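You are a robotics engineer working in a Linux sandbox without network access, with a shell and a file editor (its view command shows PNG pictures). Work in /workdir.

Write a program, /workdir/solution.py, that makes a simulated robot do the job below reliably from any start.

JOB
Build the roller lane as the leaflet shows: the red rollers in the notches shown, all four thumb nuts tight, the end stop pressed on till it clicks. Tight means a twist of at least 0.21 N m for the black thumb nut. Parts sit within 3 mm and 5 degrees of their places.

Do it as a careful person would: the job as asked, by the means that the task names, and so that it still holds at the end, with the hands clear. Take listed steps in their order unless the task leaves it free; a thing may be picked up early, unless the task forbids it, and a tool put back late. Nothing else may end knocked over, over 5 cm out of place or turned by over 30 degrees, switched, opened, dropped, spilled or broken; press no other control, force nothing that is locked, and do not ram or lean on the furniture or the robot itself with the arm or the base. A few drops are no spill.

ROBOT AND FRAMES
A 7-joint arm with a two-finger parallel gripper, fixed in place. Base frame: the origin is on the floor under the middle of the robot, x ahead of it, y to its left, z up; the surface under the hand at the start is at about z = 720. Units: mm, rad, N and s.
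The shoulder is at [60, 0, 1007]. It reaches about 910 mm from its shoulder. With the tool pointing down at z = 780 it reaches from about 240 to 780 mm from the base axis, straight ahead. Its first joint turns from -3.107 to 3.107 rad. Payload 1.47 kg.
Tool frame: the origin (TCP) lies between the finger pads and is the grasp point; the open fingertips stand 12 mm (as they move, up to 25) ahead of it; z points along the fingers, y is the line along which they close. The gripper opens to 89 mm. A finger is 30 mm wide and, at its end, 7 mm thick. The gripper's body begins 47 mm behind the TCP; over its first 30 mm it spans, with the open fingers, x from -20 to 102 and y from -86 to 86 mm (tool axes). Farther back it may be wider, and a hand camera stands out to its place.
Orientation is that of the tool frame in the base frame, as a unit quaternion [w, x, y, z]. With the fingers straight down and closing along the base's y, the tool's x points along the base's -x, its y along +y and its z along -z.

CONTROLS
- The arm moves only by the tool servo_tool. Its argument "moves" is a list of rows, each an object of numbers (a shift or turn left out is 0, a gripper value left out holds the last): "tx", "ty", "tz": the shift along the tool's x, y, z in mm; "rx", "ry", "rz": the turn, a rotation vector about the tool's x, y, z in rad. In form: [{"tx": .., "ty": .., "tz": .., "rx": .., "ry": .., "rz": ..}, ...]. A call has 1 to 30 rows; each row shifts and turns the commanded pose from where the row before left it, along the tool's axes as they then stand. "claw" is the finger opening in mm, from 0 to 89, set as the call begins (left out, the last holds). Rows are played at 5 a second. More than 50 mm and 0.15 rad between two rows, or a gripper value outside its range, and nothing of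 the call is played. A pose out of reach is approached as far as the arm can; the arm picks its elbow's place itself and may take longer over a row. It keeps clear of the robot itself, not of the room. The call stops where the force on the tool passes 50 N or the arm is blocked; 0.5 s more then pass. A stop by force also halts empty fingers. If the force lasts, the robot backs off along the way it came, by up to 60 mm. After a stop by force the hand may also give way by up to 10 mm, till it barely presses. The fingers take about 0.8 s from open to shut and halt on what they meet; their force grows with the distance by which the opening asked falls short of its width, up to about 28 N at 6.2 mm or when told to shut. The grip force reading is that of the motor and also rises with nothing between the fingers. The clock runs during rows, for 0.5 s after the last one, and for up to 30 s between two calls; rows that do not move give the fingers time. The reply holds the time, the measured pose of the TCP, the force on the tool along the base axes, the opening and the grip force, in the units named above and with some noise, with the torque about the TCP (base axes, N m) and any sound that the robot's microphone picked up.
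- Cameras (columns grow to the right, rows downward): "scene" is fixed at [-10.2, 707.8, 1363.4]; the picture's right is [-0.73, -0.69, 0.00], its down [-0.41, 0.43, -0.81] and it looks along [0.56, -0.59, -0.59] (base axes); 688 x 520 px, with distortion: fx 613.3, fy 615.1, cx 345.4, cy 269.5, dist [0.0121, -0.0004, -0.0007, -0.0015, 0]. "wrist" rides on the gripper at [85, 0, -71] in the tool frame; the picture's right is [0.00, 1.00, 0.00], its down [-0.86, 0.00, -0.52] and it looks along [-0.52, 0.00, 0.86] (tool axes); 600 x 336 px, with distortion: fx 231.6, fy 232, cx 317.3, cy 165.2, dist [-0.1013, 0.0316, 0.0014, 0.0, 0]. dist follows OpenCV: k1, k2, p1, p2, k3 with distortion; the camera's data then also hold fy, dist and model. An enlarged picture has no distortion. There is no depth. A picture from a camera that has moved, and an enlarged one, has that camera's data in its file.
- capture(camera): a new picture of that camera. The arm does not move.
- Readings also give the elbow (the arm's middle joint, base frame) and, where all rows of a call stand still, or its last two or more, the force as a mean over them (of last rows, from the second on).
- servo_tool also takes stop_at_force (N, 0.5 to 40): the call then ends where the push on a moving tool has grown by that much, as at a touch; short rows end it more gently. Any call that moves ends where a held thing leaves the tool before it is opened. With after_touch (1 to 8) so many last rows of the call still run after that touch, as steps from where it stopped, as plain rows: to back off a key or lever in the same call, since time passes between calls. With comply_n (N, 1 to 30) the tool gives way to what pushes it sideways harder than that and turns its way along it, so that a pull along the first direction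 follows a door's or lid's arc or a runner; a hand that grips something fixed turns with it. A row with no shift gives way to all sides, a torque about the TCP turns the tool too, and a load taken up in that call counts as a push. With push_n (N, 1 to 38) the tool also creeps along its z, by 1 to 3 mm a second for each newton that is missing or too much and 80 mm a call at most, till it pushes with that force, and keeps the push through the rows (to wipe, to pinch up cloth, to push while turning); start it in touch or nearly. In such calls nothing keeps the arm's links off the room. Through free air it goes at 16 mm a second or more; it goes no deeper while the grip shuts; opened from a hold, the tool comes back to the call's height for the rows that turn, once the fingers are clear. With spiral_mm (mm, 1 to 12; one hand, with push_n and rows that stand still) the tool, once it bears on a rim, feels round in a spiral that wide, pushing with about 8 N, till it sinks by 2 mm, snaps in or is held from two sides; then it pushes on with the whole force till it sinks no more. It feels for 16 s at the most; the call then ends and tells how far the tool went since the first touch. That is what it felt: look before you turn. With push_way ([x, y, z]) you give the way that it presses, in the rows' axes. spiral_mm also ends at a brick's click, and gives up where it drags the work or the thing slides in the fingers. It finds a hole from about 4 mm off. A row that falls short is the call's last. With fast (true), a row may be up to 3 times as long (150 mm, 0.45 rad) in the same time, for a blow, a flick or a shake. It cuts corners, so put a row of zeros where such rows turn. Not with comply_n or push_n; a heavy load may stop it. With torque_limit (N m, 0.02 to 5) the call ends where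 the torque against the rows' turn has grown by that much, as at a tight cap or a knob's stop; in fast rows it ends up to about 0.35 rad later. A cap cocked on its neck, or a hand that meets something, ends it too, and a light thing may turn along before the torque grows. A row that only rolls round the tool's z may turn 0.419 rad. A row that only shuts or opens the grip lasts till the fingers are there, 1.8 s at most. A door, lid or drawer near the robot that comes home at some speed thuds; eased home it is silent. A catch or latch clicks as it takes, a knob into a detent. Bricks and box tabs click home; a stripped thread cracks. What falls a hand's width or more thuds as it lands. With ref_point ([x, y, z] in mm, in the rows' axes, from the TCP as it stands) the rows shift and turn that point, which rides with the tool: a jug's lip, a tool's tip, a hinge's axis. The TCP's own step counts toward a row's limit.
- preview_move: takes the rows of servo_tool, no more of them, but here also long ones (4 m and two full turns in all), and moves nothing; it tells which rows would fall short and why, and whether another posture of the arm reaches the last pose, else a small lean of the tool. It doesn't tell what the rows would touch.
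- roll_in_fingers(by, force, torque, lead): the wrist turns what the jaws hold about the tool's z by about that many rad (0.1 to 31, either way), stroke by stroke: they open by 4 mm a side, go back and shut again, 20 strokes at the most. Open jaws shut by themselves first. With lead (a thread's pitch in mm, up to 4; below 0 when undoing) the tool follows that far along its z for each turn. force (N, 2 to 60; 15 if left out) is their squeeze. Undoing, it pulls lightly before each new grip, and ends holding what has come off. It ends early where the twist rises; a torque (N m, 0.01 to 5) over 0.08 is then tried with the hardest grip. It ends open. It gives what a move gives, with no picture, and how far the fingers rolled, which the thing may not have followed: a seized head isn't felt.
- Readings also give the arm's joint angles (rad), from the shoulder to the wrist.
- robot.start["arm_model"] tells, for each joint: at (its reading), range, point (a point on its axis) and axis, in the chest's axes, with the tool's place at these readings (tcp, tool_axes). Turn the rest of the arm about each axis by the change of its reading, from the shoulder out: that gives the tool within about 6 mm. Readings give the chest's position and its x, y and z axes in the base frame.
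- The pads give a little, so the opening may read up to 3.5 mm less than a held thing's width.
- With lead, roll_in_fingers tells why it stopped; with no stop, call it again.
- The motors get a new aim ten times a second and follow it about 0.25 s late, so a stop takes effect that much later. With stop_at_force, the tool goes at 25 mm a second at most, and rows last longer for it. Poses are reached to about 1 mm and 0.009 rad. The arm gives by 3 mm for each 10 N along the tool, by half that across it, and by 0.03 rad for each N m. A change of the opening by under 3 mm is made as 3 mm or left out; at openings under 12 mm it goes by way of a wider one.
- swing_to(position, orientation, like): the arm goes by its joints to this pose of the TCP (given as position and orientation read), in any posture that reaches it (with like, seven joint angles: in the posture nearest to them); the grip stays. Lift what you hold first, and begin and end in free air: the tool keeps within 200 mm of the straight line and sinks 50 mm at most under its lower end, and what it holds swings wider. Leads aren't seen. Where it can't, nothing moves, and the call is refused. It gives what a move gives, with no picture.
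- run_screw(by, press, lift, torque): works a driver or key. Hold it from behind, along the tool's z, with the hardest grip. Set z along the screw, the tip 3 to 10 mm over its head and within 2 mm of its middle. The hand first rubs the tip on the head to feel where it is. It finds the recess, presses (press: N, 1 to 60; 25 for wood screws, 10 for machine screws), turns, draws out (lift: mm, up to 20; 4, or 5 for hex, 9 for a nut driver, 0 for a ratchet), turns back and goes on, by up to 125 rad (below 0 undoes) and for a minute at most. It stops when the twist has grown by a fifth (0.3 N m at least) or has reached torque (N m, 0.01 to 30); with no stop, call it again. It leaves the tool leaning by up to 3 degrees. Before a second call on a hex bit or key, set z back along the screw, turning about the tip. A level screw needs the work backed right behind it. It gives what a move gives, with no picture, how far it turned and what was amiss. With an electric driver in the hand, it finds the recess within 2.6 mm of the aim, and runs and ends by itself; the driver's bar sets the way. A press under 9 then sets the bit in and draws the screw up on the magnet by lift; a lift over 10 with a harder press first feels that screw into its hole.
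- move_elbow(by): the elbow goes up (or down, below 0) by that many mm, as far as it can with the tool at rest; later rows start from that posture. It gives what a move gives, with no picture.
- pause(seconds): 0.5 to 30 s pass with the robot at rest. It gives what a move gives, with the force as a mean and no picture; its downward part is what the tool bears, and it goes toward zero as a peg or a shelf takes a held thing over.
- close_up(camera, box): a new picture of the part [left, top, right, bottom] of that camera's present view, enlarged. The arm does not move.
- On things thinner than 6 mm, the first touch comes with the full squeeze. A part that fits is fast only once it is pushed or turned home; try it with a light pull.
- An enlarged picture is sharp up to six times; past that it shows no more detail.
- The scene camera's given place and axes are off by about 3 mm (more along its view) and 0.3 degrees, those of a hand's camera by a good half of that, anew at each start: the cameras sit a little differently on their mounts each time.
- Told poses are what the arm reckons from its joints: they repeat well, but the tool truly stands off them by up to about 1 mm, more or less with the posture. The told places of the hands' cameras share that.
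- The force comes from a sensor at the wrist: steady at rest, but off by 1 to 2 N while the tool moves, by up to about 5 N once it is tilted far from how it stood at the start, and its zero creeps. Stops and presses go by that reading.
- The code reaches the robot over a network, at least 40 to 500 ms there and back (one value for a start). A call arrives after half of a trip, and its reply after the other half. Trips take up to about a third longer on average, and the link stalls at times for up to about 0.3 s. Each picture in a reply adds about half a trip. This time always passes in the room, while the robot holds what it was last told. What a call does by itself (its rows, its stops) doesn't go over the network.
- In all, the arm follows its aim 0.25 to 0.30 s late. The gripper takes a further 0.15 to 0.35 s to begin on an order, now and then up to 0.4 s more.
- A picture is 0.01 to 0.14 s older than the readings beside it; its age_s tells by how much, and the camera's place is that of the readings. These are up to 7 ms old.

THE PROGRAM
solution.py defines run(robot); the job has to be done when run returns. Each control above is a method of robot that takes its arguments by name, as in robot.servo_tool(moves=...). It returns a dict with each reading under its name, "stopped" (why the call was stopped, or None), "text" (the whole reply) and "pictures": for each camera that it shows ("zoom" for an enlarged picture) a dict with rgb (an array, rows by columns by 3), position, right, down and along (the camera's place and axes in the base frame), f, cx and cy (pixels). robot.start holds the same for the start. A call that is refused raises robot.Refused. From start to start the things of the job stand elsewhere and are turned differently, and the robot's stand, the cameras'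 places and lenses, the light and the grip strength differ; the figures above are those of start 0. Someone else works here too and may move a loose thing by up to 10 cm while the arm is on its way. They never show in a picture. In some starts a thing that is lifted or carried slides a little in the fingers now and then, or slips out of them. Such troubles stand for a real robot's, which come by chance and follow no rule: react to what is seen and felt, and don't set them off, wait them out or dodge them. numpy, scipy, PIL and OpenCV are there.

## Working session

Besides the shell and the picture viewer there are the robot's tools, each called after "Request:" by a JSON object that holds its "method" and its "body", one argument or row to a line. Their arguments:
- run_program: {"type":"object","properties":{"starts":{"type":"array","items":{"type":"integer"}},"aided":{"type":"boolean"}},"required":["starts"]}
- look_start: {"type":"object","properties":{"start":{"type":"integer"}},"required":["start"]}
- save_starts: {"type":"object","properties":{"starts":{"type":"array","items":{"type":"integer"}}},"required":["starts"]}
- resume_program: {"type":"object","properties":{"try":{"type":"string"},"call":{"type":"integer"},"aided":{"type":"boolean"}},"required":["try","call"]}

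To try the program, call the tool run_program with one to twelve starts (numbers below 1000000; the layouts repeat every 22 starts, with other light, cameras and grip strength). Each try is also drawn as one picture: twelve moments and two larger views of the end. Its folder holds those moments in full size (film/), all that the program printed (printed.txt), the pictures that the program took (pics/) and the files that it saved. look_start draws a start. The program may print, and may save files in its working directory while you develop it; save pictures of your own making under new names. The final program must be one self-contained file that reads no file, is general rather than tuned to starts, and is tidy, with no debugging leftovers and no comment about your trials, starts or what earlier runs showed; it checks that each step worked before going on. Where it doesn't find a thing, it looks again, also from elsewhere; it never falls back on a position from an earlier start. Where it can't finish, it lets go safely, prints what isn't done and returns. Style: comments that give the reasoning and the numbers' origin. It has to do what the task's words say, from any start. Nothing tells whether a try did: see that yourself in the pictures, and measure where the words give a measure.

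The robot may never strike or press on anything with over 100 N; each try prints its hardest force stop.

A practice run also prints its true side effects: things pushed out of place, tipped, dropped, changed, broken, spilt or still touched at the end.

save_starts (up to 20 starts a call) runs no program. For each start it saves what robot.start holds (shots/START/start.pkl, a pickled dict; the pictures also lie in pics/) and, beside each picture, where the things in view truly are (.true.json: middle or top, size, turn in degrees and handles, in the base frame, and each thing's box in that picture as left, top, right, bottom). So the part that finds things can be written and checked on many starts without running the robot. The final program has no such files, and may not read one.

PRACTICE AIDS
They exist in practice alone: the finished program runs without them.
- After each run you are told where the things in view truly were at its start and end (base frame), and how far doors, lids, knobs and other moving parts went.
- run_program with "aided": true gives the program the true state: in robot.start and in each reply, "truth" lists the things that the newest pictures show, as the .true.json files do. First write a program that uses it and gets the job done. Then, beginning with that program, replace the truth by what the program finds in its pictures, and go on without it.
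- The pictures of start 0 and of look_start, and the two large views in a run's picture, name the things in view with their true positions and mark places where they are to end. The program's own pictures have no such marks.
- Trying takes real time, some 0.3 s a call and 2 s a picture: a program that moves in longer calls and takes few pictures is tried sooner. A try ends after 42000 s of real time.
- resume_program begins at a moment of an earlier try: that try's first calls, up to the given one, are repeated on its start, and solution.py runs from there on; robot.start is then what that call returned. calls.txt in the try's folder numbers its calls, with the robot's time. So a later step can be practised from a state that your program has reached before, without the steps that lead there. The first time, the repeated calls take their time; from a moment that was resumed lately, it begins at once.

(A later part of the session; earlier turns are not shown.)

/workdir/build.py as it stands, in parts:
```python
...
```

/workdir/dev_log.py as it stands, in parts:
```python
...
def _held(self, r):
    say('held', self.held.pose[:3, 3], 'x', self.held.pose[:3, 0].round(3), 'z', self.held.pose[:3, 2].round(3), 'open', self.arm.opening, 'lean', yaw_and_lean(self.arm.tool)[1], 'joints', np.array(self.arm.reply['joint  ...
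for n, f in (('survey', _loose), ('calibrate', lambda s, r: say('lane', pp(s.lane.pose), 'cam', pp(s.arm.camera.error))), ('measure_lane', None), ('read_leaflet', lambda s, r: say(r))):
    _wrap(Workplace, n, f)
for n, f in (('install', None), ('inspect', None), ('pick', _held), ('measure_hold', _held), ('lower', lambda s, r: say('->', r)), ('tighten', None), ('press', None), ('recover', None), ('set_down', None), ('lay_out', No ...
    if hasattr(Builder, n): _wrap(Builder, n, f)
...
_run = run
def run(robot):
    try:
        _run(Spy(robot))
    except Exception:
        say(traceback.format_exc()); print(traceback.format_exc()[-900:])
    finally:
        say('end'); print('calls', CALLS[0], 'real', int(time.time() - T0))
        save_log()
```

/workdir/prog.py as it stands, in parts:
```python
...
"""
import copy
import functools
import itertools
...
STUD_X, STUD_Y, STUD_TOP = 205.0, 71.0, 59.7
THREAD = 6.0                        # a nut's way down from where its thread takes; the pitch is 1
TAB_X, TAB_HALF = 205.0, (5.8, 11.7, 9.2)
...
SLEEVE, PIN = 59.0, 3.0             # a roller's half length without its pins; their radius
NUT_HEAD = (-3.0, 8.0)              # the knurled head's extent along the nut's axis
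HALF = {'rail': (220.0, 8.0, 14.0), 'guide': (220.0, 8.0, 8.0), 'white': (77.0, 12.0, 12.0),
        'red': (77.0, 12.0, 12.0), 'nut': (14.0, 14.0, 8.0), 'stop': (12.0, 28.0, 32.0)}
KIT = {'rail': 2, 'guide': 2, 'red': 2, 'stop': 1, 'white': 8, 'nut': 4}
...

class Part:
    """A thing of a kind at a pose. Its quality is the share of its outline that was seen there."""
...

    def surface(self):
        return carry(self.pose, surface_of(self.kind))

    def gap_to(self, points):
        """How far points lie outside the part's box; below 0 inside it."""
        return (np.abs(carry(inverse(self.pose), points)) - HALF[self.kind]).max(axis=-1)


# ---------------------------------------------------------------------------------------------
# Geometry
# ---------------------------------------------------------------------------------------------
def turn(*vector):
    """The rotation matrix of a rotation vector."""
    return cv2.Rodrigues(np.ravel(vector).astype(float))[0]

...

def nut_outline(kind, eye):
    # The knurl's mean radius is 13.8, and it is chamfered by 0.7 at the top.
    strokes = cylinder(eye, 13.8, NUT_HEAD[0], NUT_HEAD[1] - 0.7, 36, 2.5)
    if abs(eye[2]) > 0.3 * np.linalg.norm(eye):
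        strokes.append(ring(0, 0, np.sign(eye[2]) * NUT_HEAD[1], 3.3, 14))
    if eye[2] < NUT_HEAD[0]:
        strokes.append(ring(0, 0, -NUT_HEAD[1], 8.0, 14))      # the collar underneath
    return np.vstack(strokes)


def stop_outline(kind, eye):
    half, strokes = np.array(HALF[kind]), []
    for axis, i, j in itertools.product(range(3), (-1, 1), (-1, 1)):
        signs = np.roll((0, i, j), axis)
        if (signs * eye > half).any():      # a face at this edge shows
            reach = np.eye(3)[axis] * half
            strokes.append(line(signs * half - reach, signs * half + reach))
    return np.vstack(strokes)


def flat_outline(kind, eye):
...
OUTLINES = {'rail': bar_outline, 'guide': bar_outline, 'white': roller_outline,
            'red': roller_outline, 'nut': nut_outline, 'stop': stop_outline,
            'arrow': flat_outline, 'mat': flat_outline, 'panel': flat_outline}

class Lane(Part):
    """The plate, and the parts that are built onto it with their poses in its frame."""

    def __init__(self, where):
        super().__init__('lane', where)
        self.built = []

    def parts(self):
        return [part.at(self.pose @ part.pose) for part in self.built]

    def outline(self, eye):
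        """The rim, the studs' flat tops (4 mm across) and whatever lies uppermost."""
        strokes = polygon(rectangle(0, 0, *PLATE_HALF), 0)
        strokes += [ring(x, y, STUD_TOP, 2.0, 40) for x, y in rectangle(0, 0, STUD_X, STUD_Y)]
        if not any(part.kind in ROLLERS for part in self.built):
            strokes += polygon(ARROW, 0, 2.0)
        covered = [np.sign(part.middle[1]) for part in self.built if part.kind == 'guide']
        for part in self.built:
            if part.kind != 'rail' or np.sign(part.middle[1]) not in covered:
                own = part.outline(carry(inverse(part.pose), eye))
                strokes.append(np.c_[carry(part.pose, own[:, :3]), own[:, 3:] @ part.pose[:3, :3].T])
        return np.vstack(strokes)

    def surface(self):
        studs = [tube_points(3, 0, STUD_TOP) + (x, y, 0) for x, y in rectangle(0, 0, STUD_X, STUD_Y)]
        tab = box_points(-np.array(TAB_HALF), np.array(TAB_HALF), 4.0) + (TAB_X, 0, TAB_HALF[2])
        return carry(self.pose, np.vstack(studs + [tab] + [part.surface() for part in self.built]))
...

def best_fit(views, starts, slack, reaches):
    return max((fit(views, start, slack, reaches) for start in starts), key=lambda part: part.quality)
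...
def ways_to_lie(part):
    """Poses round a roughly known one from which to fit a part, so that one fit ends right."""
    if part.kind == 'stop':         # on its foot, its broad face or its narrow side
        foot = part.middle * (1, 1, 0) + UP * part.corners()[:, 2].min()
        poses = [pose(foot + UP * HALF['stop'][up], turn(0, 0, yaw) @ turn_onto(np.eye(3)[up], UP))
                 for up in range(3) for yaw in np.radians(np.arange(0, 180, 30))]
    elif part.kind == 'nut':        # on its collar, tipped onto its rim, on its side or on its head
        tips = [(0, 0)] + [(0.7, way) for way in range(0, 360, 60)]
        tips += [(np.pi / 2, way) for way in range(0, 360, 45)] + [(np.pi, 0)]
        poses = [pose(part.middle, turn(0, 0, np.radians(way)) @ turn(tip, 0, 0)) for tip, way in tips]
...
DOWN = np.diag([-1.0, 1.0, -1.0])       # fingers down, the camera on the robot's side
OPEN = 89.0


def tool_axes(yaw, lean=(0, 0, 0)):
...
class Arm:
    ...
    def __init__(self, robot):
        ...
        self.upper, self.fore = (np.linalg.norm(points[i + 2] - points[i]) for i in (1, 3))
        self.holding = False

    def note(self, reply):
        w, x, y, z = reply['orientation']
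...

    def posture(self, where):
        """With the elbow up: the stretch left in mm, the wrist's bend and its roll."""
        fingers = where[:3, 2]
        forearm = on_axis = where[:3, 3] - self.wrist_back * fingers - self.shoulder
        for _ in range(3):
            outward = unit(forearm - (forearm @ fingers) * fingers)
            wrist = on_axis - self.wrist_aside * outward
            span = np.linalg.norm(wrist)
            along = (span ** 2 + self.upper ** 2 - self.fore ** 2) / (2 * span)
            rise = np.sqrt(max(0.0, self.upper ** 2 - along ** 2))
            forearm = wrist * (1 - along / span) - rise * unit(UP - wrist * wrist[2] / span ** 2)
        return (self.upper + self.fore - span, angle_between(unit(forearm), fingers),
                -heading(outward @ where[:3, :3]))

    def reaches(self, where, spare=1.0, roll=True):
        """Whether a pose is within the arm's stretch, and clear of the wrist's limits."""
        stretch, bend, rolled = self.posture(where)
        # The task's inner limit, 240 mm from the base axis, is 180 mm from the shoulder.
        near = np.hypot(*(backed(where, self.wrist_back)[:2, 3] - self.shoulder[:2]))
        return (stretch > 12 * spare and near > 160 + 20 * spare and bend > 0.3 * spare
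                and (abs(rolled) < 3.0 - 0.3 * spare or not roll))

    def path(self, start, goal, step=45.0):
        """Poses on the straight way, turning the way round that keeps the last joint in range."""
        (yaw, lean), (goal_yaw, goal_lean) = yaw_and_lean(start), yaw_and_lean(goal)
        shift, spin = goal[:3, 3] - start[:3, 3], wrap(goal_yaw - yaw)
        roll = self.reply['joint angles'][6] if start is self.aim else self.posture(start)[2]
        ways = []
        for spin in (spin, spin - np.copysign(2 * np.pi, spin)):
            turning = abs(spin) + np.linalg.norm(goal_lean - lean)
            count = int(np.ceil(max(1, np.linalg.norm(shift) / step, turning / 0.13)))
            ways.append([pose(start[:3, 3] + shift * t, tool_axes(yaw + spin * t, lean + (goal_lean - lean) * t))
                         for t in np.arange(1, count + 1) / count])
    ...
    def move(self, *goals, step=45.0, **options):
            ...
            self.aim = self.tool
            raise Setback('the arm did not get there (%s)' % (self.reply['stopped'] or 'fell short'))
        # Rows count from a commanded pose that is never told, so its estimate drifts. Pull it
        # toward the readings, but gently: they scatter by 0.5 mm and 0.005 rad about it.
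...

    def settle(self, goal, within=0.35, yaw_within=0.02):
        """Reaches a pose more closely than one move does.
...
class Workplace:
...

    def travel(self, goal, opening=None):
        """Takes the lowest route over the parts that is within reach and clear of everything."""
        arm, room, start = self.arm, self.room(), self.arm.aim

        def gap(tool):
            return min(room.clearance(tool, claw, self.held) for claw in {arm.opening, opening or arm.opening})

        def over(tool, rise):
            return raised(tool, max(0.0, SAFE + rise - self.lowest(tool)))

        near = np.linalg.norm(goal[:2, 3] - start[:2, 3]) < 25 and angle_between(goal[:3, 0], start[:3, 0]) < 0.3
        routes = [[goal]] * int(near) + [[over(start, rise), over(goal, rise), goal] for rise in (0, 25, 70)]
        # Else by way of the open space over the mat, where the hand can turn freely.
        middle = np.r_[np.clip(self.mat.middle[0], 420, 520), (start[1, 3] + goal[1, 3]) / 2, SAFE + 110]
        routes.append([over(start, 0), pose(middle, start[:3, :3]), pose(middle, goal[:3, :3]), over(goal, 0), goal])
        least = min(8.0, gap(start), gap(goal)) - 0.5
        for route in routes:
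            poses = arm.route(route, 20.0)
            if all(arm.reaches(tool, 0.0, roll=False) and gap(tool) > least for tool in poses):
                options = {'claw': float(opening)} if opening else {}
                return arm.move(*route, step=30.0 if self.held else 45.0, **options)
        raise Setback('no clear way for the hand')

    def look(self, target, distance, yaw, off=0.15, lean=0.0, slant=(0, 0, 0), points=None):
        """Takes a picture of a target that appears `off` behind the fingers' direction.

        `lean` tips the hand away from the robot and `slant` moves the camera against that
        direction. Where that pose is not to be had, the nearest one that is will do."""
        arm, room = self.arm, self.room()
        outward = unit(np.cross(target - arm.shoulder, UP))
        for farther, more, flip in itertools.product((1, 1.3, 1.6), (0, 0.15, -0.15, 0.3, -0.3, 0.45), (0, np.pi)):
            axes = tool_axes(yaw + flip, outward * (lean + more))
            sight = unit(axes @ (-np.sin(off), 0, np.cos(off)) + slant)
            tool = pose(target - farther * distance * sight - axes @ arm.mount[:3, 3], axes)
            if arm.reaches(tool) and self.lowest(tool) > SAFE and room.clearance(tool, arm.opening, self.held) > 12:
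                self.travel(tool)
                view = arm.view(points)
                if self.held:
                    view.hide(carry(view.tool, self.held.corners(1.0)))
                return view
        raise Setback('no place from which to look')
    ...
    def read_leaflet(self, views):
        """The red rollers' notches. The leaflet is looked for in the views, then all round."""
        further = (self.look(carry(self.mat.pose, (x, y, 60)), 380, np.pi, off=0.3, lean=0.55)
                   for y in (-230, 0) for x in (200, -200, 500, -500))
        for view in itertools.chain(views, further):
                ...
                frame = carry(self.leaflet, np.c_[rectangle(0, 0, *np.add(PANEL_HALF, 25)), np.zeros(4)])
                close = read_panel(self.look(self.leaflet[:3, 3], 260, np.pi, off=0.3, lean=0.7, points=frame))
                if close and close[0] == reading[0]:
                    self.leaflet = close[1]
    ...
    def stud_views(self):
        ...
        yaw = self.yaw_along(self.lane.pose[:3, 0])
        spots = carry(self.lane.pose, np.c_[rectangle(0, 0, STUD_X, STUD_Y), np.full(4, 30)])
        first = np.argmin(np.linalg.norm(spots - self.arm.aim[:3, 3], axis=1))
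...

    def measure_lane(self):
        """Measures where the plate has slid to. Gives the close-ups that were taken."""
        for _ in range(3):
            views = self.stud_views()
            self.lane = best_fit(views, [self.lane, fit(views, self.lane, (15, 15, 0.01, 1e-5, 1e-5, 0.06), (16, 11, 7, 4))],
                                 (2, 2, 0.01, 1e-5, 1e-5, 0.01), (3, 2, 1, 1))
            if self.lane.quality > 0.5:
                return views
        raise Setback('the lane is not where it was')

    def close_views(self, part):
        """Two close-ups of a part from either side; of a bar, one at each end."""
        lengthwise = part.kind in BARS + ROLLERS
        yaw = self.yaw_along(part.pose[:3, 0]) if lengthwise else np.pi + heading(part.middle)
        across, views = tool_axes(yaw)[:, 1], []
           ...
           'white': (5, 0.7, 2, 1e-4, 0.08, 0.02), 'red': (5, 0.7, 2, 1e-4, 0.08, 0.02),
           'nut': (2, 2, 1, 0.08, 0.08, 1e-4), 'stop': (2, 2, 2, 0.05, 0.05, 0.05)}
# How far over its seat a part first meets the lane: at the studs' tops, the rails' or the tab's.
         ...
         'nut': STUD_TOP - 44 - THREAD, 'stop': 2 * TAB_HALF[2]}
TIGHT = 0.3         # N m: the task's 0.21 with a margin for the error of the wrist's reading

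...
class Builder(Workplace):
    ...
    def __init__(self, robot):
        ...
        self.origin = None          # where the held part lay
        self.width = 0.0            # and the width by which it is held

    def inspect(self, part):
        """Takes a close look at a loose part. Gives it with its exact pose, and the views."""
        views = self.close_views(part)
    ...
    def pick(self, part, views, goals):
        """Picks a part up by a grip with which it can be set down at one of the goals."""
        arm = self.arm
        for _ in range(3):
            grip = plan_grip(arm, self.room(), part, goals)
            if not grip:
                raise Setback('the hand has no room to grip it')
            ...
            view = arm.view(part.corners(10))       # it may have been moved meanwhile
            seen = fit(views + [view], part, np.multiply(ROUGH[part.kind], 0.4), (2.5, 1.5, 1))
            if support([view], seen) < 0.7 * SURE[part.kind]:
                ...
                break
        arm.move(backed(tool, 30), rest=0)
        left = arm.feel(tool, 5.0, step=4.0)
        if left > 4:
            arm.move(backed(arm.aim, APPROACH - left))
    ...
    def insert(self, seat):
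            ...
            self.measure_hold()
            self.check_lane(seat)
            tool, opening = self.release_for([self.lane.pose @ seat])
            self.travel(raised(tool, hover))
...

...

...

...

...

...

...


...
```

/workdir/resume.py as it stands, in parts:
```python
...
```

```bash
cd /workdir && cat runs/014_start1/joints.txt | cut -c1-220
```

```text
1 3.9 swing_to [479.2, 0.1, 1049.7] [0.002, 0.985, 0.001, 0.175] j [0.023, -0.471, -0.019, 2.37, -0.016, 0.892, 0.01] elbow [-26.0, -3.1, 1292.1]
3 5.3 servo_tool [479.3, 0.0, 1049.9] [0.001, 0.985, 0.0, 0.175] j [0.023, -0.471, -0.019, 2.368, -0.016, 0.892, 0.012] elbow [-26.0, -3.1, 1292.1]
4 6.2 servo_tool [479.3, 0.0, 1049.9] [0.001, 0.985, 0.0, 0.175] j [0.023, -0.471, -0.019, 2.368, -0.016, 0.892, 0.012] elbow [-26.0, -3.1, 1292.1]
5 8.8 servo_tool [523.2, 211.1, 970.7] [-0.078, 0.984, -0.001, 0.158] j [0.173, -0.094, 0.248, 2.257, 0.059, 0.623, 0.382] elbow [80.2, 17.0, 1304.0]
7 11.8 servo_tool [515.0, -66.9, 970.4] [0.024, 0.985, -0.002, 0.172] j [-0.059, -0.255, -0.086, 2.419, -0.035, 0.628, -0.117] elbow [36.0, -3.0, 1304.1]
9 14.9 servo_tool [534.0, -356.2, 967.6] [0.107, 0.985, -0.002, 0.136] j [-0.298, 0.194, -0.363, 1.936, 0.096, 0.679, -0.705] elbow [153.8, -49.0, 1285.2]
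11 17.5 servo_tool [331.6, -339.3, 966.2] [0.142, 0.985, 0.001, 0.099] j [-0.435, -0.372, -0.438, 2.498, -0.309, 0.654, -0.661] elbow [-6.2, 6.1, 1297.2]
13 20.5 servo_tool [333.1, -67.5, 977.4] [0.025, 0.995, -0.002, 0.095] j [-0.23, -0.876, -0.007, 2.756, -0.012, 1.065, -0.227] elbow [-126.0, 43.0, 1234.9]
15 23.3 servo_tool [315.1, 191.9, 969.4] [-0.114, 0.985, 0.0, 0.132] j [0.168, -0.902, 0.424, 2.796, 0.522, 0.906, 0.232] elbow [-140.9, -11.9, 1225.9]
17 26.2 servo_tool [543.0, 94.8, 871.4] [-0.078, 0.911, 0.0, 0.405] j [0.593, 0.162, -0.435, 2.737, -0.117, -0.597, 0.321] elbow [151.0, 35.1, 1288.1]
19 32.0 servo_tool [521.7, -120.1, 887.6] [-0.001, 0.707, 0.707, -0.001] j [0.047, 0.658, -0.494, 1.426, -2.817, -1.141, 1.075] elbow [276.9, -15.0, 1211.0]
21 37.4 servo_tool [426.6, -70.8, 860.4] [0.033, 0.98, 0.002, 0.194] j [1.279, 0.433, -1.806, 2.491, -2.072, -0.616, 1.806] elbow [140.9, 91.9, 1277.9]
23 39.8 servo_tool [482.1, -80.6, 886.7] [-0.001, 1.0, 0.0, -0.001] j [0.641, 0.874, -1.349, 1.763, -2.244, -1.281, 2.203] elbow [276.9, 98.0, 1186.0]
25 42.2 servo_tool [529.7, -89.3, 892.1] [-0.024, 0.988, 0.001, -0.15] j [0.08, 1.072, -0.75, 0.89, -2.583, -1.66, 2.655] elbow [338.1, -14.2, 1114.0]
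27 44.8 servo_tool [523.4, -66.0, 888.6] [0.015, 0.923, -0.377, -0.07] j [0.487, 1.204, -1.457, 1.37, -2.044, -1.649, 3.06] elbow [328.1, 83.0, 1106.1]
```

```bash
cd /workdir && python3 - <<'E'
def sub(p,*pairs):
    s=open(p).read()
    for a,b in pairs:
        assert s.count(a)==1,(p,a,s.count(a))
        s=s.replace(a,b)
    open(p,'w').write(s)
open('ed.py','w').write('''def sub(p,*pairs):
    p='src/'+p+'.py' if '.' not in p else p
    s=open(p).read()
    for a,b in pairs:
        assert s.count(a)==1,(p,a,s.count(a))
        s=s.replace(a,b)
    open(p,'w').write(s)
def between(p,a,b,new):
    p='src/'+p+'.py' if '.' not in p else p
    s=open(p).read(); assert s.count(a)==1,(a,s.count(a))
    i=s.index(a); j=s.index(b,i+1) if b else len(s)
    open(p,'w').write(s[:i]+new+s[j:])
''')
from ed import *
sub('10_head',("NUT_HEAD = (-3.0, 8.0)  ","NUT_HEAD = (-2.4, 8.25) "),("'nut': (14.0, 14.0, 8.0)","'nut': (14.0, 14.0, 8.25)"),
("""        return (np.abs(carry(inverse(self.pose), points)) - HALF[self.kind]).max(axis=-1)
""","""        return (np.abs(carry(inverse(self.pose), points)) - HALF[self.kind]).max(axis=-1)

    def hides(self, points, eye):
        \"\"\"Whether the part's box stands between points and an eye.\"\"\"
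        start = carry(inverse(self.pose), points)
        sight = carry(inverse(self.pose), eye) - start + 1e-9
        shares = np.sort([(side * np.array(HALF[self.kind]) - start) / sight for side in (1, -1)], axis=0)
        return np.maximum(shares[0].max(axis=1), 0.005) < shares[1].min(axis=1)
"""))
between('20_view','def nut_outline','def stop_outline','''def nut_outline(kind, eye):
    # The knurl's mean radius is 13.8. A chamfer of 1 mm leads in to the top face, whose crisp
    # rim stands for the knurl's upper edge on the near side.
    bottom, top = NUT_HEAD
    flanks = np.vstack(cylinder(eye, 13.8, bottom, top - 1, 36, 2.5))
    face = ring(0, 0, top, 13.05, 36)
    near = [points[:, :2] @ eye[:2] > 150 for points in (flanks, face)]
    strokes = [flanks[~(near[0] & (flanks[:, 2] == top - 1) & (eye[2] > top))], face[near[1] & (eye[2] > top)]]
    if abs(eye[2]) > 0.3 * np.linalg.norm(eye):
        strokes.append(ring(0, 0, np.sign(eye[2]) * top, 3.25, 20))
    if eye[2] < bottom:
        strokes.append(ring(0, 0, -top, 8.0, 14))       # the collar underneath
    return np.vstack(strokes)


def stud_outline(kind, eye):
    return ring(0, 0, 0, 2.05, 40)      # its flat top


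''')
sub('20_view',("'nut': nut_outline, 'stop': stop_outline,","'nut': nut_outline, 'stop': stop_outline, 'stud': stud_outline,"))
between('20_view','class Lane(Part)','    def surface(self):\n        studs','''class Lane(Part):
    """The plate, and the parts that are built onto it with their poses in its frame."""

    def __init__(self, where):
        super().__init__('lane', where)
        self.built = []
        self.bare = False           # whether to leave the parts out of the outline

    def parts(self):
        return [part.at(self.pose @ part.pose) for part in self.built]

    def outline(self, eye):
        """What shows of the rim, the arrow, the studs' tops and the parts."""
        strokes = [(None, np.vstack(polygon(rectangle(0, 0, *PLATE_HALF), 0) + polygon(ARROW, 0, 2.0)))]
        for part in [] if self.bare else self.built:
            own = part.outline(carry(inverse(part.pose), eye))
            strokes.append((part, np.c_[carry(part.pose, own[:, :3]), own[:, 3:] @ part.pose[:3, :3].T]))
        shown = [stud_outline('stud', eye) + (x, y, STUD_TOP, 0, 0, 0) for x, y in STUDS]
        for owner, stroke in strokes:
            for part in self.built:
                if part is not owner:
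                    stroke = stroke[~part.hides(stroke[:, :3], eye)]
            shown.append(stroke)
        return np.vstack(shown)

''')
sub('20_view',("for x, y in rectangle(0, 0, STUD_X, STUD_Y)]\n        tab","for x, y in STUDS]\n        tab"))
sub('10_head',("THREAD = 6.0 ","STUDS = [(STUD_X, STUD_Y), (-STUD_X, STUD_Y), (-STUD_X, -STUD_Y), (STUD_X, -STUD_Y)]\nTHREAD = 6.0 "))
between('40_arm','    def posture(self','    def path(self','''    def posture(self, where):
        """With the elbow up: the stretch left in mm, and the wrist's three joint angles."""
        fingers = where[:3, 2]
        forearm = on_axis = where[:3, 3] - self.wrist_back * fingers - self.shoulder
        for _ in range(3):
            outward = unit(forearm - (forearm @ fingers) * fingers)
            wrist = on_axis - self.wrist_aside * outward
            span = np.linalg.norm(wrist)
            along = (span ** 2 + self.upper ** 2 - self.fore ** 2) / (2 * span)
            rise = np.sqrt(max(0.0, self.upper ** 2 - along ** 2))
            forearm = wrist * (1 - along / span) - rise * unit(UP - wrist * wrist[2] / span ** 2)
        hinge = unit(np.cross(forearm, fingers))
        return Posture(self.upper + self.fore - span, angle_between(hinge, unit(np.cross(UP, wrist))),
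                       angle_between(unit(forearm), fingers), -heading(outward @ where[:3, :3]))

    def reaches(self, where, spare=1.0, roll=True):
        """Whether a pose is within the arm's stretch, and clear of the wrist's limits.

        A wrist that passes through straight, or twists far, comes out in another posture."""
        posture = self.posture(where)
        # The task's inner limit, 240 mm from the base axis, is 180 mm from the shoulder.
        near = np.hypot(*(backed(where, self.wrist_back)[:2, 3] - self.shoulder[:2]))
        return (posture.stretch > 12 * spare and near > 160 + 20 * spare
                and posture.twist < 2.0 - 0.2 * spare and posture.bend > 0.15 + 0.1 * spare
                and (abs(posture.roll) < 3.0 - 0.3 * spare or not roll))

    def is_contorted(self):
        """Whether the joints have drifted out of the elbow-up posture that `posture` assumes."""
        joints = self.reply['joint angles']
        return abs(joints[2]) > 1.9 or abs(joints[4]) > 2.4 or joints[5] < 0

''')
import re
for f in ('40_arm','50_plan'):
    s=open('src/%s.py'%f).read()
    s=re.sub(r'(posture\((?:start|where|goal|tool)\))\[2\]',r'\1.roll',s)
    open('src/%s.py'%f,'w').write(s)
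sub('dev_log.py',("self.arm.posture(self.arm.tool)[2]","self.arm.posture(self.arm.tool).roll"))
sub('40_arm',("OPEN = 89.0\n","OPEN = 89.0\nPosture = collections.namedtuple('Posture', 'stretch twist bend roll')\n"))
sub('10_head',("import copy\n","import collections\nimport copy\n"))
E
cat > t11.py <<'E'
import subprocess; subprocess.run('python3 build.py dev_log.py',shell=True)
from off import *
import re,types
st=pickle.load(open('shots/1/start.pkl','rb'))
arm=Arm(types.SimpleNamespace(start=st))
for l in open('runs/014_start1/joints.txt'):
    a=[eval(x) for x in re.findall(r'\[[^\]]*\]',l)]
    w,x,y,z=a[1]; T=pose(a[0],Rotation.from_quat([x,y,z,w]).as_matrix())
    print(np.array(arm.posture(T)),arm.reaches(T),a[2][4:])
E
python3 t11.py
```

```text
[287.34   0.     1.11   0.  ] True [-0.016, 0.892, 0.01]
[287.13   0.     1.11   0.  ] True [-0.016, 0.892, 0.012]
[287.13   0.     1.11   0.  ] True [-0.016, 0.892, 0.012]
[258.29   0.02   0.84   0.42] True [0.059, 0.623, 0.382]
[300.74   0.     0.85  -0.14] True [-0.035, 0.628, -0.117]
[180.63   0.01   0.9   -0.63] True [0.096, 0.679, -0.705]
[324.23   0.03   0.85  -0.87] True [-0.309, 0.654, -0.661]
[395.58   0.     1.29  -0.24] True [-0.012, 1.065, -0.227]
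[414.47   0.04   1.03   0.62] True [0.522, 0.906, 0.232]
[390.28   3.14   0.37   0.22] False [-0.117, -0.597, 0.321]
[227.21   0.     1.11  -1.82] True [-2.817, -1.141, 1.075]
[434.33   0.03   0.41  -0.21] True [-2.072, -0.616, 1.806]
[272.48   0.     1.08  -0.19] True [-2.244, -1.281, 2.203]
[148.07   0.01   1.54  -0.18] True [-2.583, -1.66, 2.655]
[199.35   0.     1.3    0.63] True [-2.044, -1.649, 3.06]
```

```bash
cd /workdir && python3 - <<'E'
from ed import *
sub('40_arm',("""        self.holding = False

    def note""","""        # The elbow is cranked: the forearm's own axis points lower than the line to the wrist.
        self.crank = np.arccos(abs(unit(points[5] - points[3]) @ model['axis'][4]))
        self.holding = False

    def note"""),
("""            forearm = wrist * (1 - along / span) - rise * unit(UP - wrist * wrist[2] / span ** 2)
        hinge = unit(np.cross(forearm, fingers))
        return Posture(self.upper + self.fore - span, angle_between(hinge, unit(np.cross(UP, wrist))),
                       angle_between(unit(forearm), fingers), -heading(outward @ where[:3, :3]))
""","""            elbow_axis = unit(np.cross(UP, wrist))
            upper_arm = (along * wrist + rise * np.cross(wrist, elbow_axis)) / span
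            forearm = unit(turn(self.crank * elbow_axis) @ (wrist - upper_arm))
        twist = angle_between(unit(np.cross(forearm, fingers)), elbow_axis)
        return Posture(self.upper + self.fore - span, twist, angle_between(forearm, fingers),
                       -heading(outward @ where[:3, :3]))
"""),("posture.bend > 0.15 + 0.1 * spare","posture.bend > 0.12 + 0.08 * spare"))

between('60_job','    def travel(self','    def look(self','''    def travel(self, goal, opening=None):
        """Takes the lowest route over the parts that is within reach and clear of everything."""
        arm = self.arm
        if arm.is_contorted():
            self.straighten()
        options = {'claw': float(opening)} if opening else {}
        try:
            arm.move(*self.route_to(goal, opening), step=30.0 if self.held else 45.0, **options)
        except OutOfReach:
            self.straighten()
            arm.move(*self.route_to(goal, opening), step=30.0 if self.held else 45.0, **options)

    def route_to(self, goal, opening):
        arm, room, start = self.arm, self.room(), self.arm.aim

        def gap(tool):
            return min(room.clearance(tool, claw, self.held) for claw in {arm.opening, opening or arm.opening})

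        def over(tool, rise):
            return raised(tool, max(0.0, SAFE + rise - self.lowest(tool)))

        near = np.linalg.norm(goal[:2, 3] - start[:2, 3]) < 25 and angle_between(goal[:3, 0], start[:3, 0]) < 0.3
        routes = [[goal]] * int(near) + [[over(start, rise), over(goal, rise), goal] for rise in (0, 25, 70)]
        # Else by way of the open space over the mat, where the hand can turn freely.
        middle = np.r_[np.clip(self.mat.middle[0], 420, 520), (start[1, 3] + goal[1, 3]) / 2, SAFE + 110]
        routes.append([over(start, 0), pose(middle, start[:3, :3]), pose(middle, goal[:3, :3]), over(goal, 0), goal])
        least = min(8.0, gap(start), gap(goal)) - 0.5
        for route in routes:
            if all(arm.reaches(tool, 0.0, roll=False) and gap(tool) > least for tool in arm.route(route, 20.0)):
                return route
        raise OutOfReach('there is no clear way for the hand')

    def straighten(self):
        """Draws the hand up and in as it is turned, then swings the arm into its plain posture."""
        arm = self.arm
        arm.follow(arm.path(arm.aim, raised(arm.aim, max(0.0, SAFE + 20 - self.lowest(arm.aim))), 20.0))
        arm.follow(arm.path(arm.aim, pose(HOME[:3, 3], arm.aim[:3, :3])))
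        arm.swing(HOME)

''')
sub('60_job',("""        further = (self.look(carry(self.mat.pose, (x, y, 60)), 380, np.pi, off=0.3, lean=0.55)
""","""        # The hand is turned sideways, so that the picture's long side reaches out to the leaflet.
        further = (self.look(carry(self.mat.pose, (x, y, 60)), 380, np.pi / 2, off=0.35, slant=(0.5, 0, 0))
"""),("""                close = read_panel(self.look(self.leaflet[:3, 3], 260, np.pi, off=0.3, lean=0.7, points=frame))
""","""                close = read_panel(self.look(self.leaflet[:3, 3], 280, self.yaw_along(self.leaflet[:3, 0]), off=0.3,
                                             slant=-0.7 * self.leaflet[:3, 2] * (1, 1, 0), points=frame))
"""),("np.c_[rectangle(0, 0, STUD_X, STUD_Y), np.full(4, 30)]","np.c_[STUDS, np.full(4, 30)]"))
between('60_job','    def measure_lane','    def close_views','''    def measure_lane(self):
        """Measures where the plate has slid to. Gives the close-ups that were taken."""
        for _ in range(3):
            views = self.stud_views()
            starts = [self.lane.at(self.lane.pose), fit(views, self.lane, slides(15, 0.06), (16, 11, 7, 4))]
            for start in starts:        # the parts have play; only the plate itself is exact
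                start.bare = True
            self.lane = best_fit(views, starts, slides(2, 0.01), (3, 2, 1, 1))
            self.lane.bare = False
            if self.lane.quality > 0.6:
                return views
        raise Setback('the lane is not where it was')

''')
sub('20_view',("def best_fit(",'''def slides(shift, yaw):
    """The slack of a thing that stays level at its height."""
    return shift, shift, 0.01, 1e-5, 1e-5, yaw


def best_fit('''))
sub('10_head',('''class Part:''','''class OutOfReach(Setback):
    """The arm cannot follow a way from its present posture."""


class Part:'''))
sub('40_arm',("""            raise Setback('the arm did not get there (%s)' % (self.reply['stopped'] or 'fell short'))
""","""            if arrived:
                raise OutOfReach('the arm fell short')
            raise Setback('the arm was stopped (%s)' % self.reply['stopped'])
"""),("""    def settle(self""","""    def find_hole(self, force):
        \"\"\"Feels round in a small spiral, pushing straight down, until the held part sinks.\"\"\"
        self.follow([self.aim], push_n=force, spiral_mm=2.0, push_way=(-self.aim[2, :3]).tolist())
        self.aim = pose(self.tool[:3, 3], self.aim[:3, :3])

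    def settle(self"""))

sub('70_build',("""        if part.kind == 'stop':
            seen = self.right_way_up(seen)
""","""        if part.kind == 'stop':
            seen = self.right_way_up(seen)
        if part.kind == 'nut' and abs(seen.pose[2, 2]) > np.cos(0.13):
            # So small a tilt is the pictures' error: a nut rests flat, or tipped onto its rim.
            flat = turn_onto(seen.pose[:3, 2], UP * np.sign(seen.pose[2, 2])) @ seen.pose[:3, :3]
            seen = fit(views, seen.at(pose(seen.middle, flat)), (2, 2, 2, 1e-4, 1e-4, 1e-4), (1.5, 1, 1))
"""),("""np.multiply(ROUGH[part.kind], 0.4), (2.5, 1.5, 1))""","""np.multiply(ROUGH[part.kind], firm), (2.5, 1.5, 1))"""),
("""        arm = self.arm
        for _ in range(3):
            grip = plan_grip""","""        arm = self.arm
        firm = (0.4, 0.4, 0.4) + (0.001 if abs(part.pose[2, 2]) > 0.999 and part.kind == 'nut' else 0.4,) * 3
        for _ in range(3):
            grip = plan_grip"""),
("""        arm.move(backed(tool, 30), rest=0)
        left = arm.feel(tool, 5.0, step=4.0)
""","""        arm.move(backed(tool, APPROACH - 5), rest=0)
        left = arm.feel(tool, 5.0, step=4.0)
"""),
("'nut': (2, 2, 1, 0.08, 0.08, 1e-4)","'nut': (2, 2, 0.5, 0.04, 0.04, 1e-4)"),
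("(2, 2, 0.01, 1e-5, 1e-5, 0.005), (4, 2.5, 1.5, 1))","slides(2, 0.005), (4, 2.5, 1.5, 1))"),
("(8, 8, 0.01, 1e-5, 1e-5, 0.02), (8, 5, 3, 2))","slides(8, 0.02), (8, 5, 3, 2))"),
("""            self.check_lane(seat)
            tool, opening""","""            self.check_lane(seat)
            if kind == 'nut':
                self.aim_at_stud(seat)
            tool, opening"""),
("""            if self.lower(tool):
""","""            self.at_seat = True
            if self.lower(tool):
"""),
("""    def lower(self, tool):""","""    def aim_at_stud(self, seat):
        \"\"\"Corrects the lane's place by a stud's, seen from the posture in which the nut goes on.\"\"\"
        stud = Part('stud', self.lane.pose @ pose((*seat[:2, 3], STUD_TOP)))
        seen = fit([self.arm.view(stud.middle + box_points((-9, -9, 0), (9, 9, 0)))], stud, slides(1, 1e-5), (1.5, 1, 0.7))
        if seen.quality > 0.8:
            self.lane = self.lane.at(shifted(self.lane.pose, seen.middle - stud.middle))

    def lower(self, tool):"""),
("""        for force in (4.0, 7.0):
            arm.feel(raised(tool, -2), force, step=3.0 if kind in BARS else 1.5)
            if arm.tool[2, 3] - tool[2, 3] < enough:
                return True
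        return False
""","""        arm.feel(raised(tool, -2), 4.0, step=3.0 if kind in BARS else 1.5)
        if arm.tool[2, 3] - tool[2, 3] > enough:
            if kind in ('nut', 'stop'):
                arm.find_hole(6.0)
            else:
                arm.feel(raised(tool, -2), 7.0, step=1.5)
        return arm.tool[2, 3] - tool[2, 3] <= enough
"""),
("""        # The fingertips 3 mm over the nut's foot, so that they stay clear of the guide.
        height = THREAD - HALF['nut'][2] + 3 + tip_reach(28)
""","""        # The fingertips level with the head's lower edge, so that they stay clear of the guide.
        height = THREAD + NUT_HEAD[0] + tip_reach(28)
"""),
("for x, y in rectangle(0, 0, STUD_X, STUD_Y)]","for x, y in STUDS]"),
("""        self.width = 0.0            # and the width by which it is held
""","""        self.width = 0.0            # and the width by which it is held
        self.at_seat = False        # whether a part may have been left on the present seat
        self.steps = None           # what is still to do, as (kind, seat)
"""))
between('70_build','    def confirm(self','    def tighten','''    def seen_on_seat(self, kind, seat, views, play=0.0):
        """The part on a seat, within the task's 3 mm and 5 degrees and up to `play` higher; or None."""
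        goal = self.lane.pose @ seat
        slack = (1.5, 1.5, 1.5, 1e-4 if kind in ROLLERS else 0.02, 0.02, 1e-4 if kind == 'nut' else 0.02)
        seen = best_fit(views, [Part(kind, raised(goal, up)) for up in np.arange(0, play + 1, 3)], slack, (3, 2, 1.5, 1))
        distance, angle = offset(seen, raised(goal, np.clip(seen.middle[2] - goal[2, 3], 0, play)))
        if seen.quality > 0.7 * SURE[kind] and distance < 3 and angle < np.radians(5) and has_colour(views, seen):
            return seen
        return None

    def confirm(self, kind, seat):
        """Measures the lane anew, and notes the part as built if it sits on its seat."""
        if kind not in ROLLERS:     # those are too light a touch to move the plate
            self.lane.built.append(Part(kind, seat))
            try:
                views = self.measure_lane()
            finally:
                self.lane.built.pop()
        if kind not in BARS:
            views = self.close_views(Part(kind, self.lane.pose @ seat))
        seen = self.seen_on_seat(kind, seat, views)
        if not seen:
            raise Setback('it does not sit in its place')
        self.lane.built.append(seen.at(inverse(self.lane.pose) @ seen.pose))

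''')
between('70_build','    def install(self','    def steps(self','''    def install(self, kind, seat):
        loose_seat = raised(seat, THREAD) if kind == 'nut' else seat
        seated = self.at_seat and self.seen_on_seat(kind, seat, self.close_views(Part(kind, self.lane.pose @ seat)),
                                                    play=12.0 * (kind in ('nut', 'stop')))
        if seated:                  # it went in at an earlier attempt
            self.loose = [part for part in self.loose if seated.gap_to(part.middle) > 8]
        else:
            self.at_seat = False
            self.fetch(kind, loose_seat)
            self.insert(loose_seat)
        if kind == 'nut':
            self.tighten(seat)
        elif kind == 'stop':
            self.press(seat)
        self.confirm(kind, seat)
        self.at_seat = False

    def empty_hand(self):
        """Lays a held part back where it was, and raises the open hand."""
        arm = self.arm
        arm.follow(arm.path(arm.aim, raised(arm.aim, max(0.0, SAFE - self.lowest(arm.aim))), 12.0))
        if self.held and arm.holding:
            self.set_down([self.origin])
        self.held = None
        self.straighten()

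    def recover(self):
        """After a setback: empties the hand and looks at everything anew."""
        self.empty_hand()
        self.survey()

''')
between('70_build','    def steps(self','        rail, guide, nut','''    def list_steps(self, reds):
        """The leaflet's steps in its order, as (kind, seat)."""
''')
sub('70_build',("        return self.steps(reds)\n","        self.steps = self.list_steps(reds)\n"),(" and reads the leaflet. Gives the steps to take."," and reads the leaflet."))
between('70_build','def run(robot)',None,'''def run(robot):
    builder = Builder(robot)
    failures = 0
    while builder.steps != [] and failures < ATTEMPTS:
        try:
            if builder.steps is None:
                builder.prepare()
            else:
                if failures:
                    builder.recover()
                builder.install(*builder.steps[0])
                builder.steps.pop(0)
            failures = 0
        except (Setback, robot.Refused) as setback:
            failures += 1
            print('%s: %s' % (NAMES[builder.steps[0][0]] if builder.steps else 'Getting ready', setback))
    builder.empty_hand()
    print('Not done: %s' % [NAMES[kind] for kind, _ in builder.steps] if builder.steps else 'Done')
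''')
sub('70_build',("TIGHT = 0.3 ","ATTEMPTS = 4\nTIGHT = 0.3 "))
sub('dev_log.py',("('confirm', None)","('confirm', None), ('aim_at_stud', None)"))
sub('dev_log.py',("_wrap(Workplace, n, f)","_wrap(Workplace, n, f)\n_wrap(Workplace, 'straighten')"))
E
python3 t11.py | head -12
cat > t12.py <<'E'
from show import *
V,cam=load('runs/012_start0',use_error=True)
for i in (149,159,170,176,199,205,228):
    v=V[i]; f=v.entry['fits'][0]; start=Part('nut',f[5])
    r=fit([v],start,IN_HAND['nut'],(3,2,1.5,1,1)); h=inverse(v.tool)@r.pose; h0=inverse(v.tool)@start.pose
    r2=fit([v],start,(2,2,3,.2,.2,1e-4),(3,2,1.5,1,1)); h2=inverse(v.tool)@r2.pose
    print(i,h0[:3,3],'->',h[:3,3],h[:3,2].round(3),'%.2f'%r.quality,'free',h2[:3,3],h2[:3,2].round(3))
    lane=unpack(V[i+1].entry['fits'][0]); lane.pose=V[i+1].entry['fits'][0][5]
    S=carry(lane.pose,np.c_[STUDS,np.full(4,STUD_TOP)]); c=S[np.argmin(np.linalg.norm(S-v.eye,axis=1))]
    s=fit([v],Part('stud',pose(c)),slides(1,1e-5),(1.5,1,.7)); print('    stud',s.middle-c,s.quality)
for idx in ((146,147),(167,168),(196,197),(225,226)):
    vs=[V[i] for i in idx]; f=vs[0].entry['fits'][0]
    r=best_fit(vs,ways_to_lie(Part('nut',f[5])),ROUGH['nut'],(7,5,3,2,1.5,1)); print(idx,r.middle,r.pose[:3,2],r.quality)
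for idx in ((142,143,144,145),(151,152,153,154),(155,156,157,158),(161,162,163,164)):
    vs=[V[i] for i in idx]; lane=unpack([f for f in vs[0].entry['fits'] if f[0]=='lane'][-1])
    if idx[0]==142: lane.built.append(Part('guide',pose((0,71,36))))
    if idx[0]==161: lane.built.append(Part('nut',pose((205,71,52))))
    lane.bare=True; r=fit(vs,lane,slides(2,.01),(3,2,1,1)); print(idx,lane.middle,r.middle,1000*heading(r.pose[:,0])-1570.8,r.quality)
E
python3 t12.py
```

```text
[287.34   0.01   0.89   0.  ] True [-0.016, 0.892, 0.01]
[287.13   0.     0.89   0.  ] True [-0.016, 0.892, 0.012]
[287.13   0.     0.89   0.  ] True [-0.016, 0.892, 0.012]
[258.28   0.02   0.62   0.41] True [0.059, 0.623, 0.382]
[300.74   0.     0.63  -0.14] True [-0.035, 0.628, -0.117]
[180.63   0.01   0.68  -0.63] True [0.096, 0.679, -0.705]
[324.21   0.04   0.63  -0.86] True [-0.309, 0.654, -0.661]
[395.58   0.     1.06  -0.24] True [-0.012, 1.065, -0.227]
[414.47   0.04   0.8    0.62] True [0.522, 0.906, 0.232]
[282.07   3.14   0.12  -2.97] False [-0.117, -0.597, 0.321]
[227.21   0.     0.89  -1.82] True [-2.817, -1.141, 1.075]
[434.33   0.07   0.19  -0.2 ] False [-2.072, -0.616, 1.806]
149 [-0.06  0.   20.19] -> [-0.7  -0.33 20.23] [ 0.05  0.01 -1.  ] 1.00 free [-1.06 -0.35 20.52] [ 0.07  0.01 -1.  ]
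    stud [ 0.42  1.32 -0.  ] 0.9
159 [-1.13 -0.36 20.35] -> [-0.87 -0.36 20.38] [ 0.06  0.01 -1.  ] 1.00 free [-1.27 -0.35 20.7 ] [ 0.07  0.01 -1.  ]
    stud [ 0.83  0.74 -0.  ] 0.925
170 [ 1.28 -0.   17.82] -> [ 0.27 -0.37 17.97] [ 0.01 -0.   -1.  ] 0.97 free [-0.09 -0.36 18.31] [ 0.02 -0.   -1.  ]
    stud [0. 0. 0.] 0.0
176 [-0.1  -0.34 18.04] -> [ 0.15 -0.39 18.11] [ 0.01  0.   -1.  ] 1.00 free [-0.35 -0.36 18.54] [ 0.02  0.   -1.  ]
    stud [ 0.07 -0.51 -0.  ] 1.0
199 [-0.27 -0.   19.95] -> [-1.14 -0.39 19.9 ] [ 0.05  0.02 -1.  ] 1.00 free [-1.32 -0.44 19.98] [ 0.07  0.03 -1.  ]
    stud [ 0.46  0.05 -0.  ] 1.0
205 [-1.67 -0.42 20.22] -> [-1.53 -0.44 20.19] [ 0.07  0.03 -1.  ] 0.98 free [-1.51 -0.44 20.16] [ 0.07  0.03 -1.  ]
    stud [ 0.61  0.39 -0.  ] 1.0
228 [-0.1   0.   19.83] -> [-1.19 -0.3  19.78] [ 0.06  0.01 -1.  ] 0.97 free [-1.39 -0.31 19.87] [ 0.08  0.02 -1.  ]
    stud [ 0.51  0.45 -0.  ] 1.0
(146, 147) [627.72 352.18 734.61] [0.   0.01 1.  ] 0.9299363057324841
(167, 168) [ 698.69 -262.42  728.71] [-0.  0.  1.] 0.9290322580645162
(196, 197) [ 627.42 -312.37  734.19] [ 0. -0.  1.] 0.9490445859872612
(225, 226) [ 631.18 -313.05  734.25] [0. 0. 1.] 0.9423076923076923
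(142, 143, 144, 145) [574.48  19.67 731.62] [574.47  19.64 731.62] 0.043912198719453954 1.0
(151, 152, 153, 154) [574.44  20.43 731.62] [574.41  20.39 731.62] 0.12233757191074801 1.0
(155, 156, 157, 158) [574.24  20.32 731.62] [574.21  20.32 731.62] -0.13641278648697153 1.0
(161, 162, 163, 164) [574.69  19.6  731.62] [574.71  19.6  731.62] -1.1606465755476165 0.9762845849802372
```

```bash
cd /workdir && python3 - <<'E'
from ed import *
sub('70_build',("""    failures = 0
    while builder.steps != []""","""    failures = 0
    while builder.steps != []"""))
E
cat > t13.py <<'E'
import subprocess; subprocess.run('python3 build.py dev_log.py',shell=True)
import solution as S, pickle, types, numpy as np, cv2
L=pickle.load(open('runs/012_start0/views.pkl','rb'))
st=pickle.load(open('shots/0/start.pkl','rb'))
b=S.Builder(types.SimpleNamespace(start=st)); b.arm.robot=None
e=L[150]; b.arm.camera.error=e['error']; b.arm.camera.gains=e['gains']; b.arm.aim=L[145]['tool']
kind,p,q,built=e['fits'][0][:4]
b.lane=S.Lane(e['fits'][0][5]); b.lane.built=[S.Part(k,w) for k,w in built]
b.mat=S.Part('mat',[f for f in L[1]['fits'] if f[0]=='mat'][0][1])
b.leaflet=b.lane.pose@S.pose((190,-158,29),S.turn(0,0,np.pi)@S.turn(np.radians(60),0,0))
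b.steps=b.list_steps([1,4])[14:]
P=b.lane.pose
b.loose=[S.Part('nut',P@S.pose(x)) for x in ((332,-53,2),(-281,-124,-2),(-332,-53,2),(282,-100,-2))]+[S.Part('stop',P@S.pose((394,-53,26)))]
for x in b.loose: x.quality=.9
print(len(b.lane.built),b.steps[0][0],b.leaflet.round(2))
pickle.dump({442:S.freeze(b)},open('runs/012_start0/states.pkl','wb'))
E
python3 t13.py && python3 resume.py runs/012_start0 442; sed -n 441,444p runs/012_start0/calls.txt
```

```text
14 nut [[  0.     0.5   -0.87 732.43]
 [ -1.    -0.    -0.   209.69]
 [ -0.     0.87   0.5  760.78]
 [  0.     0.     0.     1.  ]]
441 699.0 s servo_tool
442 699.2 s close_up
443 704.6 s servo_tool
444 704.7 s close_up
```

Request:
{"method": "resume_program", "body": {
  "try": "runs/012_start0",
  "call": 442
}}

```text
start 0: the program ran to its end; ended at 2022 s after 377 calls; force stops 1, the hardest at 50 N; side effects: none; picture: runs/015_start0/film.png
truly, at the start (base frame, mm): notched rail middle [459.0, 20.0, 740.0], turned -90.0 degrees; yellow guide middle [377.0, 20.0, 734.0], turned -90.0 degrees; notched rail middle [418.0, 20.0, 740.0], turned -90.0 degrees; yellow guide middle [300.0, -44.0, 728.0], turned -92.0 degrees; white roller middle [461.0, 360.0, 738.0], turned -90.0 degrees; red brake roller middle [513.0, -320.0, 738.0], turned -90.0 degrees; white roller middle [357.0, 360.0, 738.0], turned -90.0 degrees; white roller middle [408.0, -357.0, 738.0], turned 99.0 degrees; red brake roller middle [513.0, 360.0, 738.0], turned -90.0 degrees; white roller middle [565.0, -320.0, 738.0], turned -90.0 degrees; white roller middle [298.0, 301.0, 732.0], turned 95.0 degrees; white roller middle [461.0, -320.0, 738.0], turned -90.0 degrees; white roller middle [565.0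, 360.0, 738.0], turned -90.0 degrees; white roller middle [357.0, -320.0, 738.0], turned -90.0 degrees; black thumb nut middle [672.0, 302.0, 731.0], turned -114.0 degrees; black thumb nut middle [627.0, 352.0, 734.0], turned -90.0 degrees
truly, at the end (base frame, mm): notched rail middle [646.0, 20.0, 746.0], turned -90.0 degrees; yellow guide middle [645.0, 21.0, 768.0], turned -90.0 degrees; notched rail middle [503.0, 21.0, 746.0], turned -90.0 degrees; yellow guide middle [503.0, 21.0, 768.0], turned -90.0 degrees; white roller middle [576.0, 77.0, 751.0], turned 180.0 degrees; red brake roller middle [576.0, 40.0, 751.0], turned 0.0 degrees; white roller middle [576.0, 2.0, 751.0], turned 180.0 degrees; white roller middle [576.0, -112.0, 751.0], turned 180.0 degrees; red brake roller middle [577.0, 154.0, 751.0], turned 180.0 degrees; white roller middle [576.0, 116.0, 751.0], turned 0.0 degrees; white roller middle [575.0, -150.0, 751.0], turned 0.0 degrees; white roller middle [576.0, -36.0, 751.0], turned 0.0 degrees; white roller middle [577.0, 192.0, 751.0], turned 180.0 degrees; white roller middle [576.0, -74.0, 751.0], turned 0.0 degrees; black thumb nut middle [645.0, 225.0, 784.0], turned 148.0 degrees; black thumb nut middle [503.0, 225.0, 784.0], turned -138.0 degrees
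thumb nut: the arm was stopped (stopped in row 12: the force on the tool passed its limit at 50 N (the readings are from after the stop); the commanded pose is now the measured one)
end stop: it does not sit in its place
end stop: it does not sit in its place
end stop: it does not sit in its place
end stop: it does not sit in its place
Not done: ['end stop']
calls 819 real 3084
```

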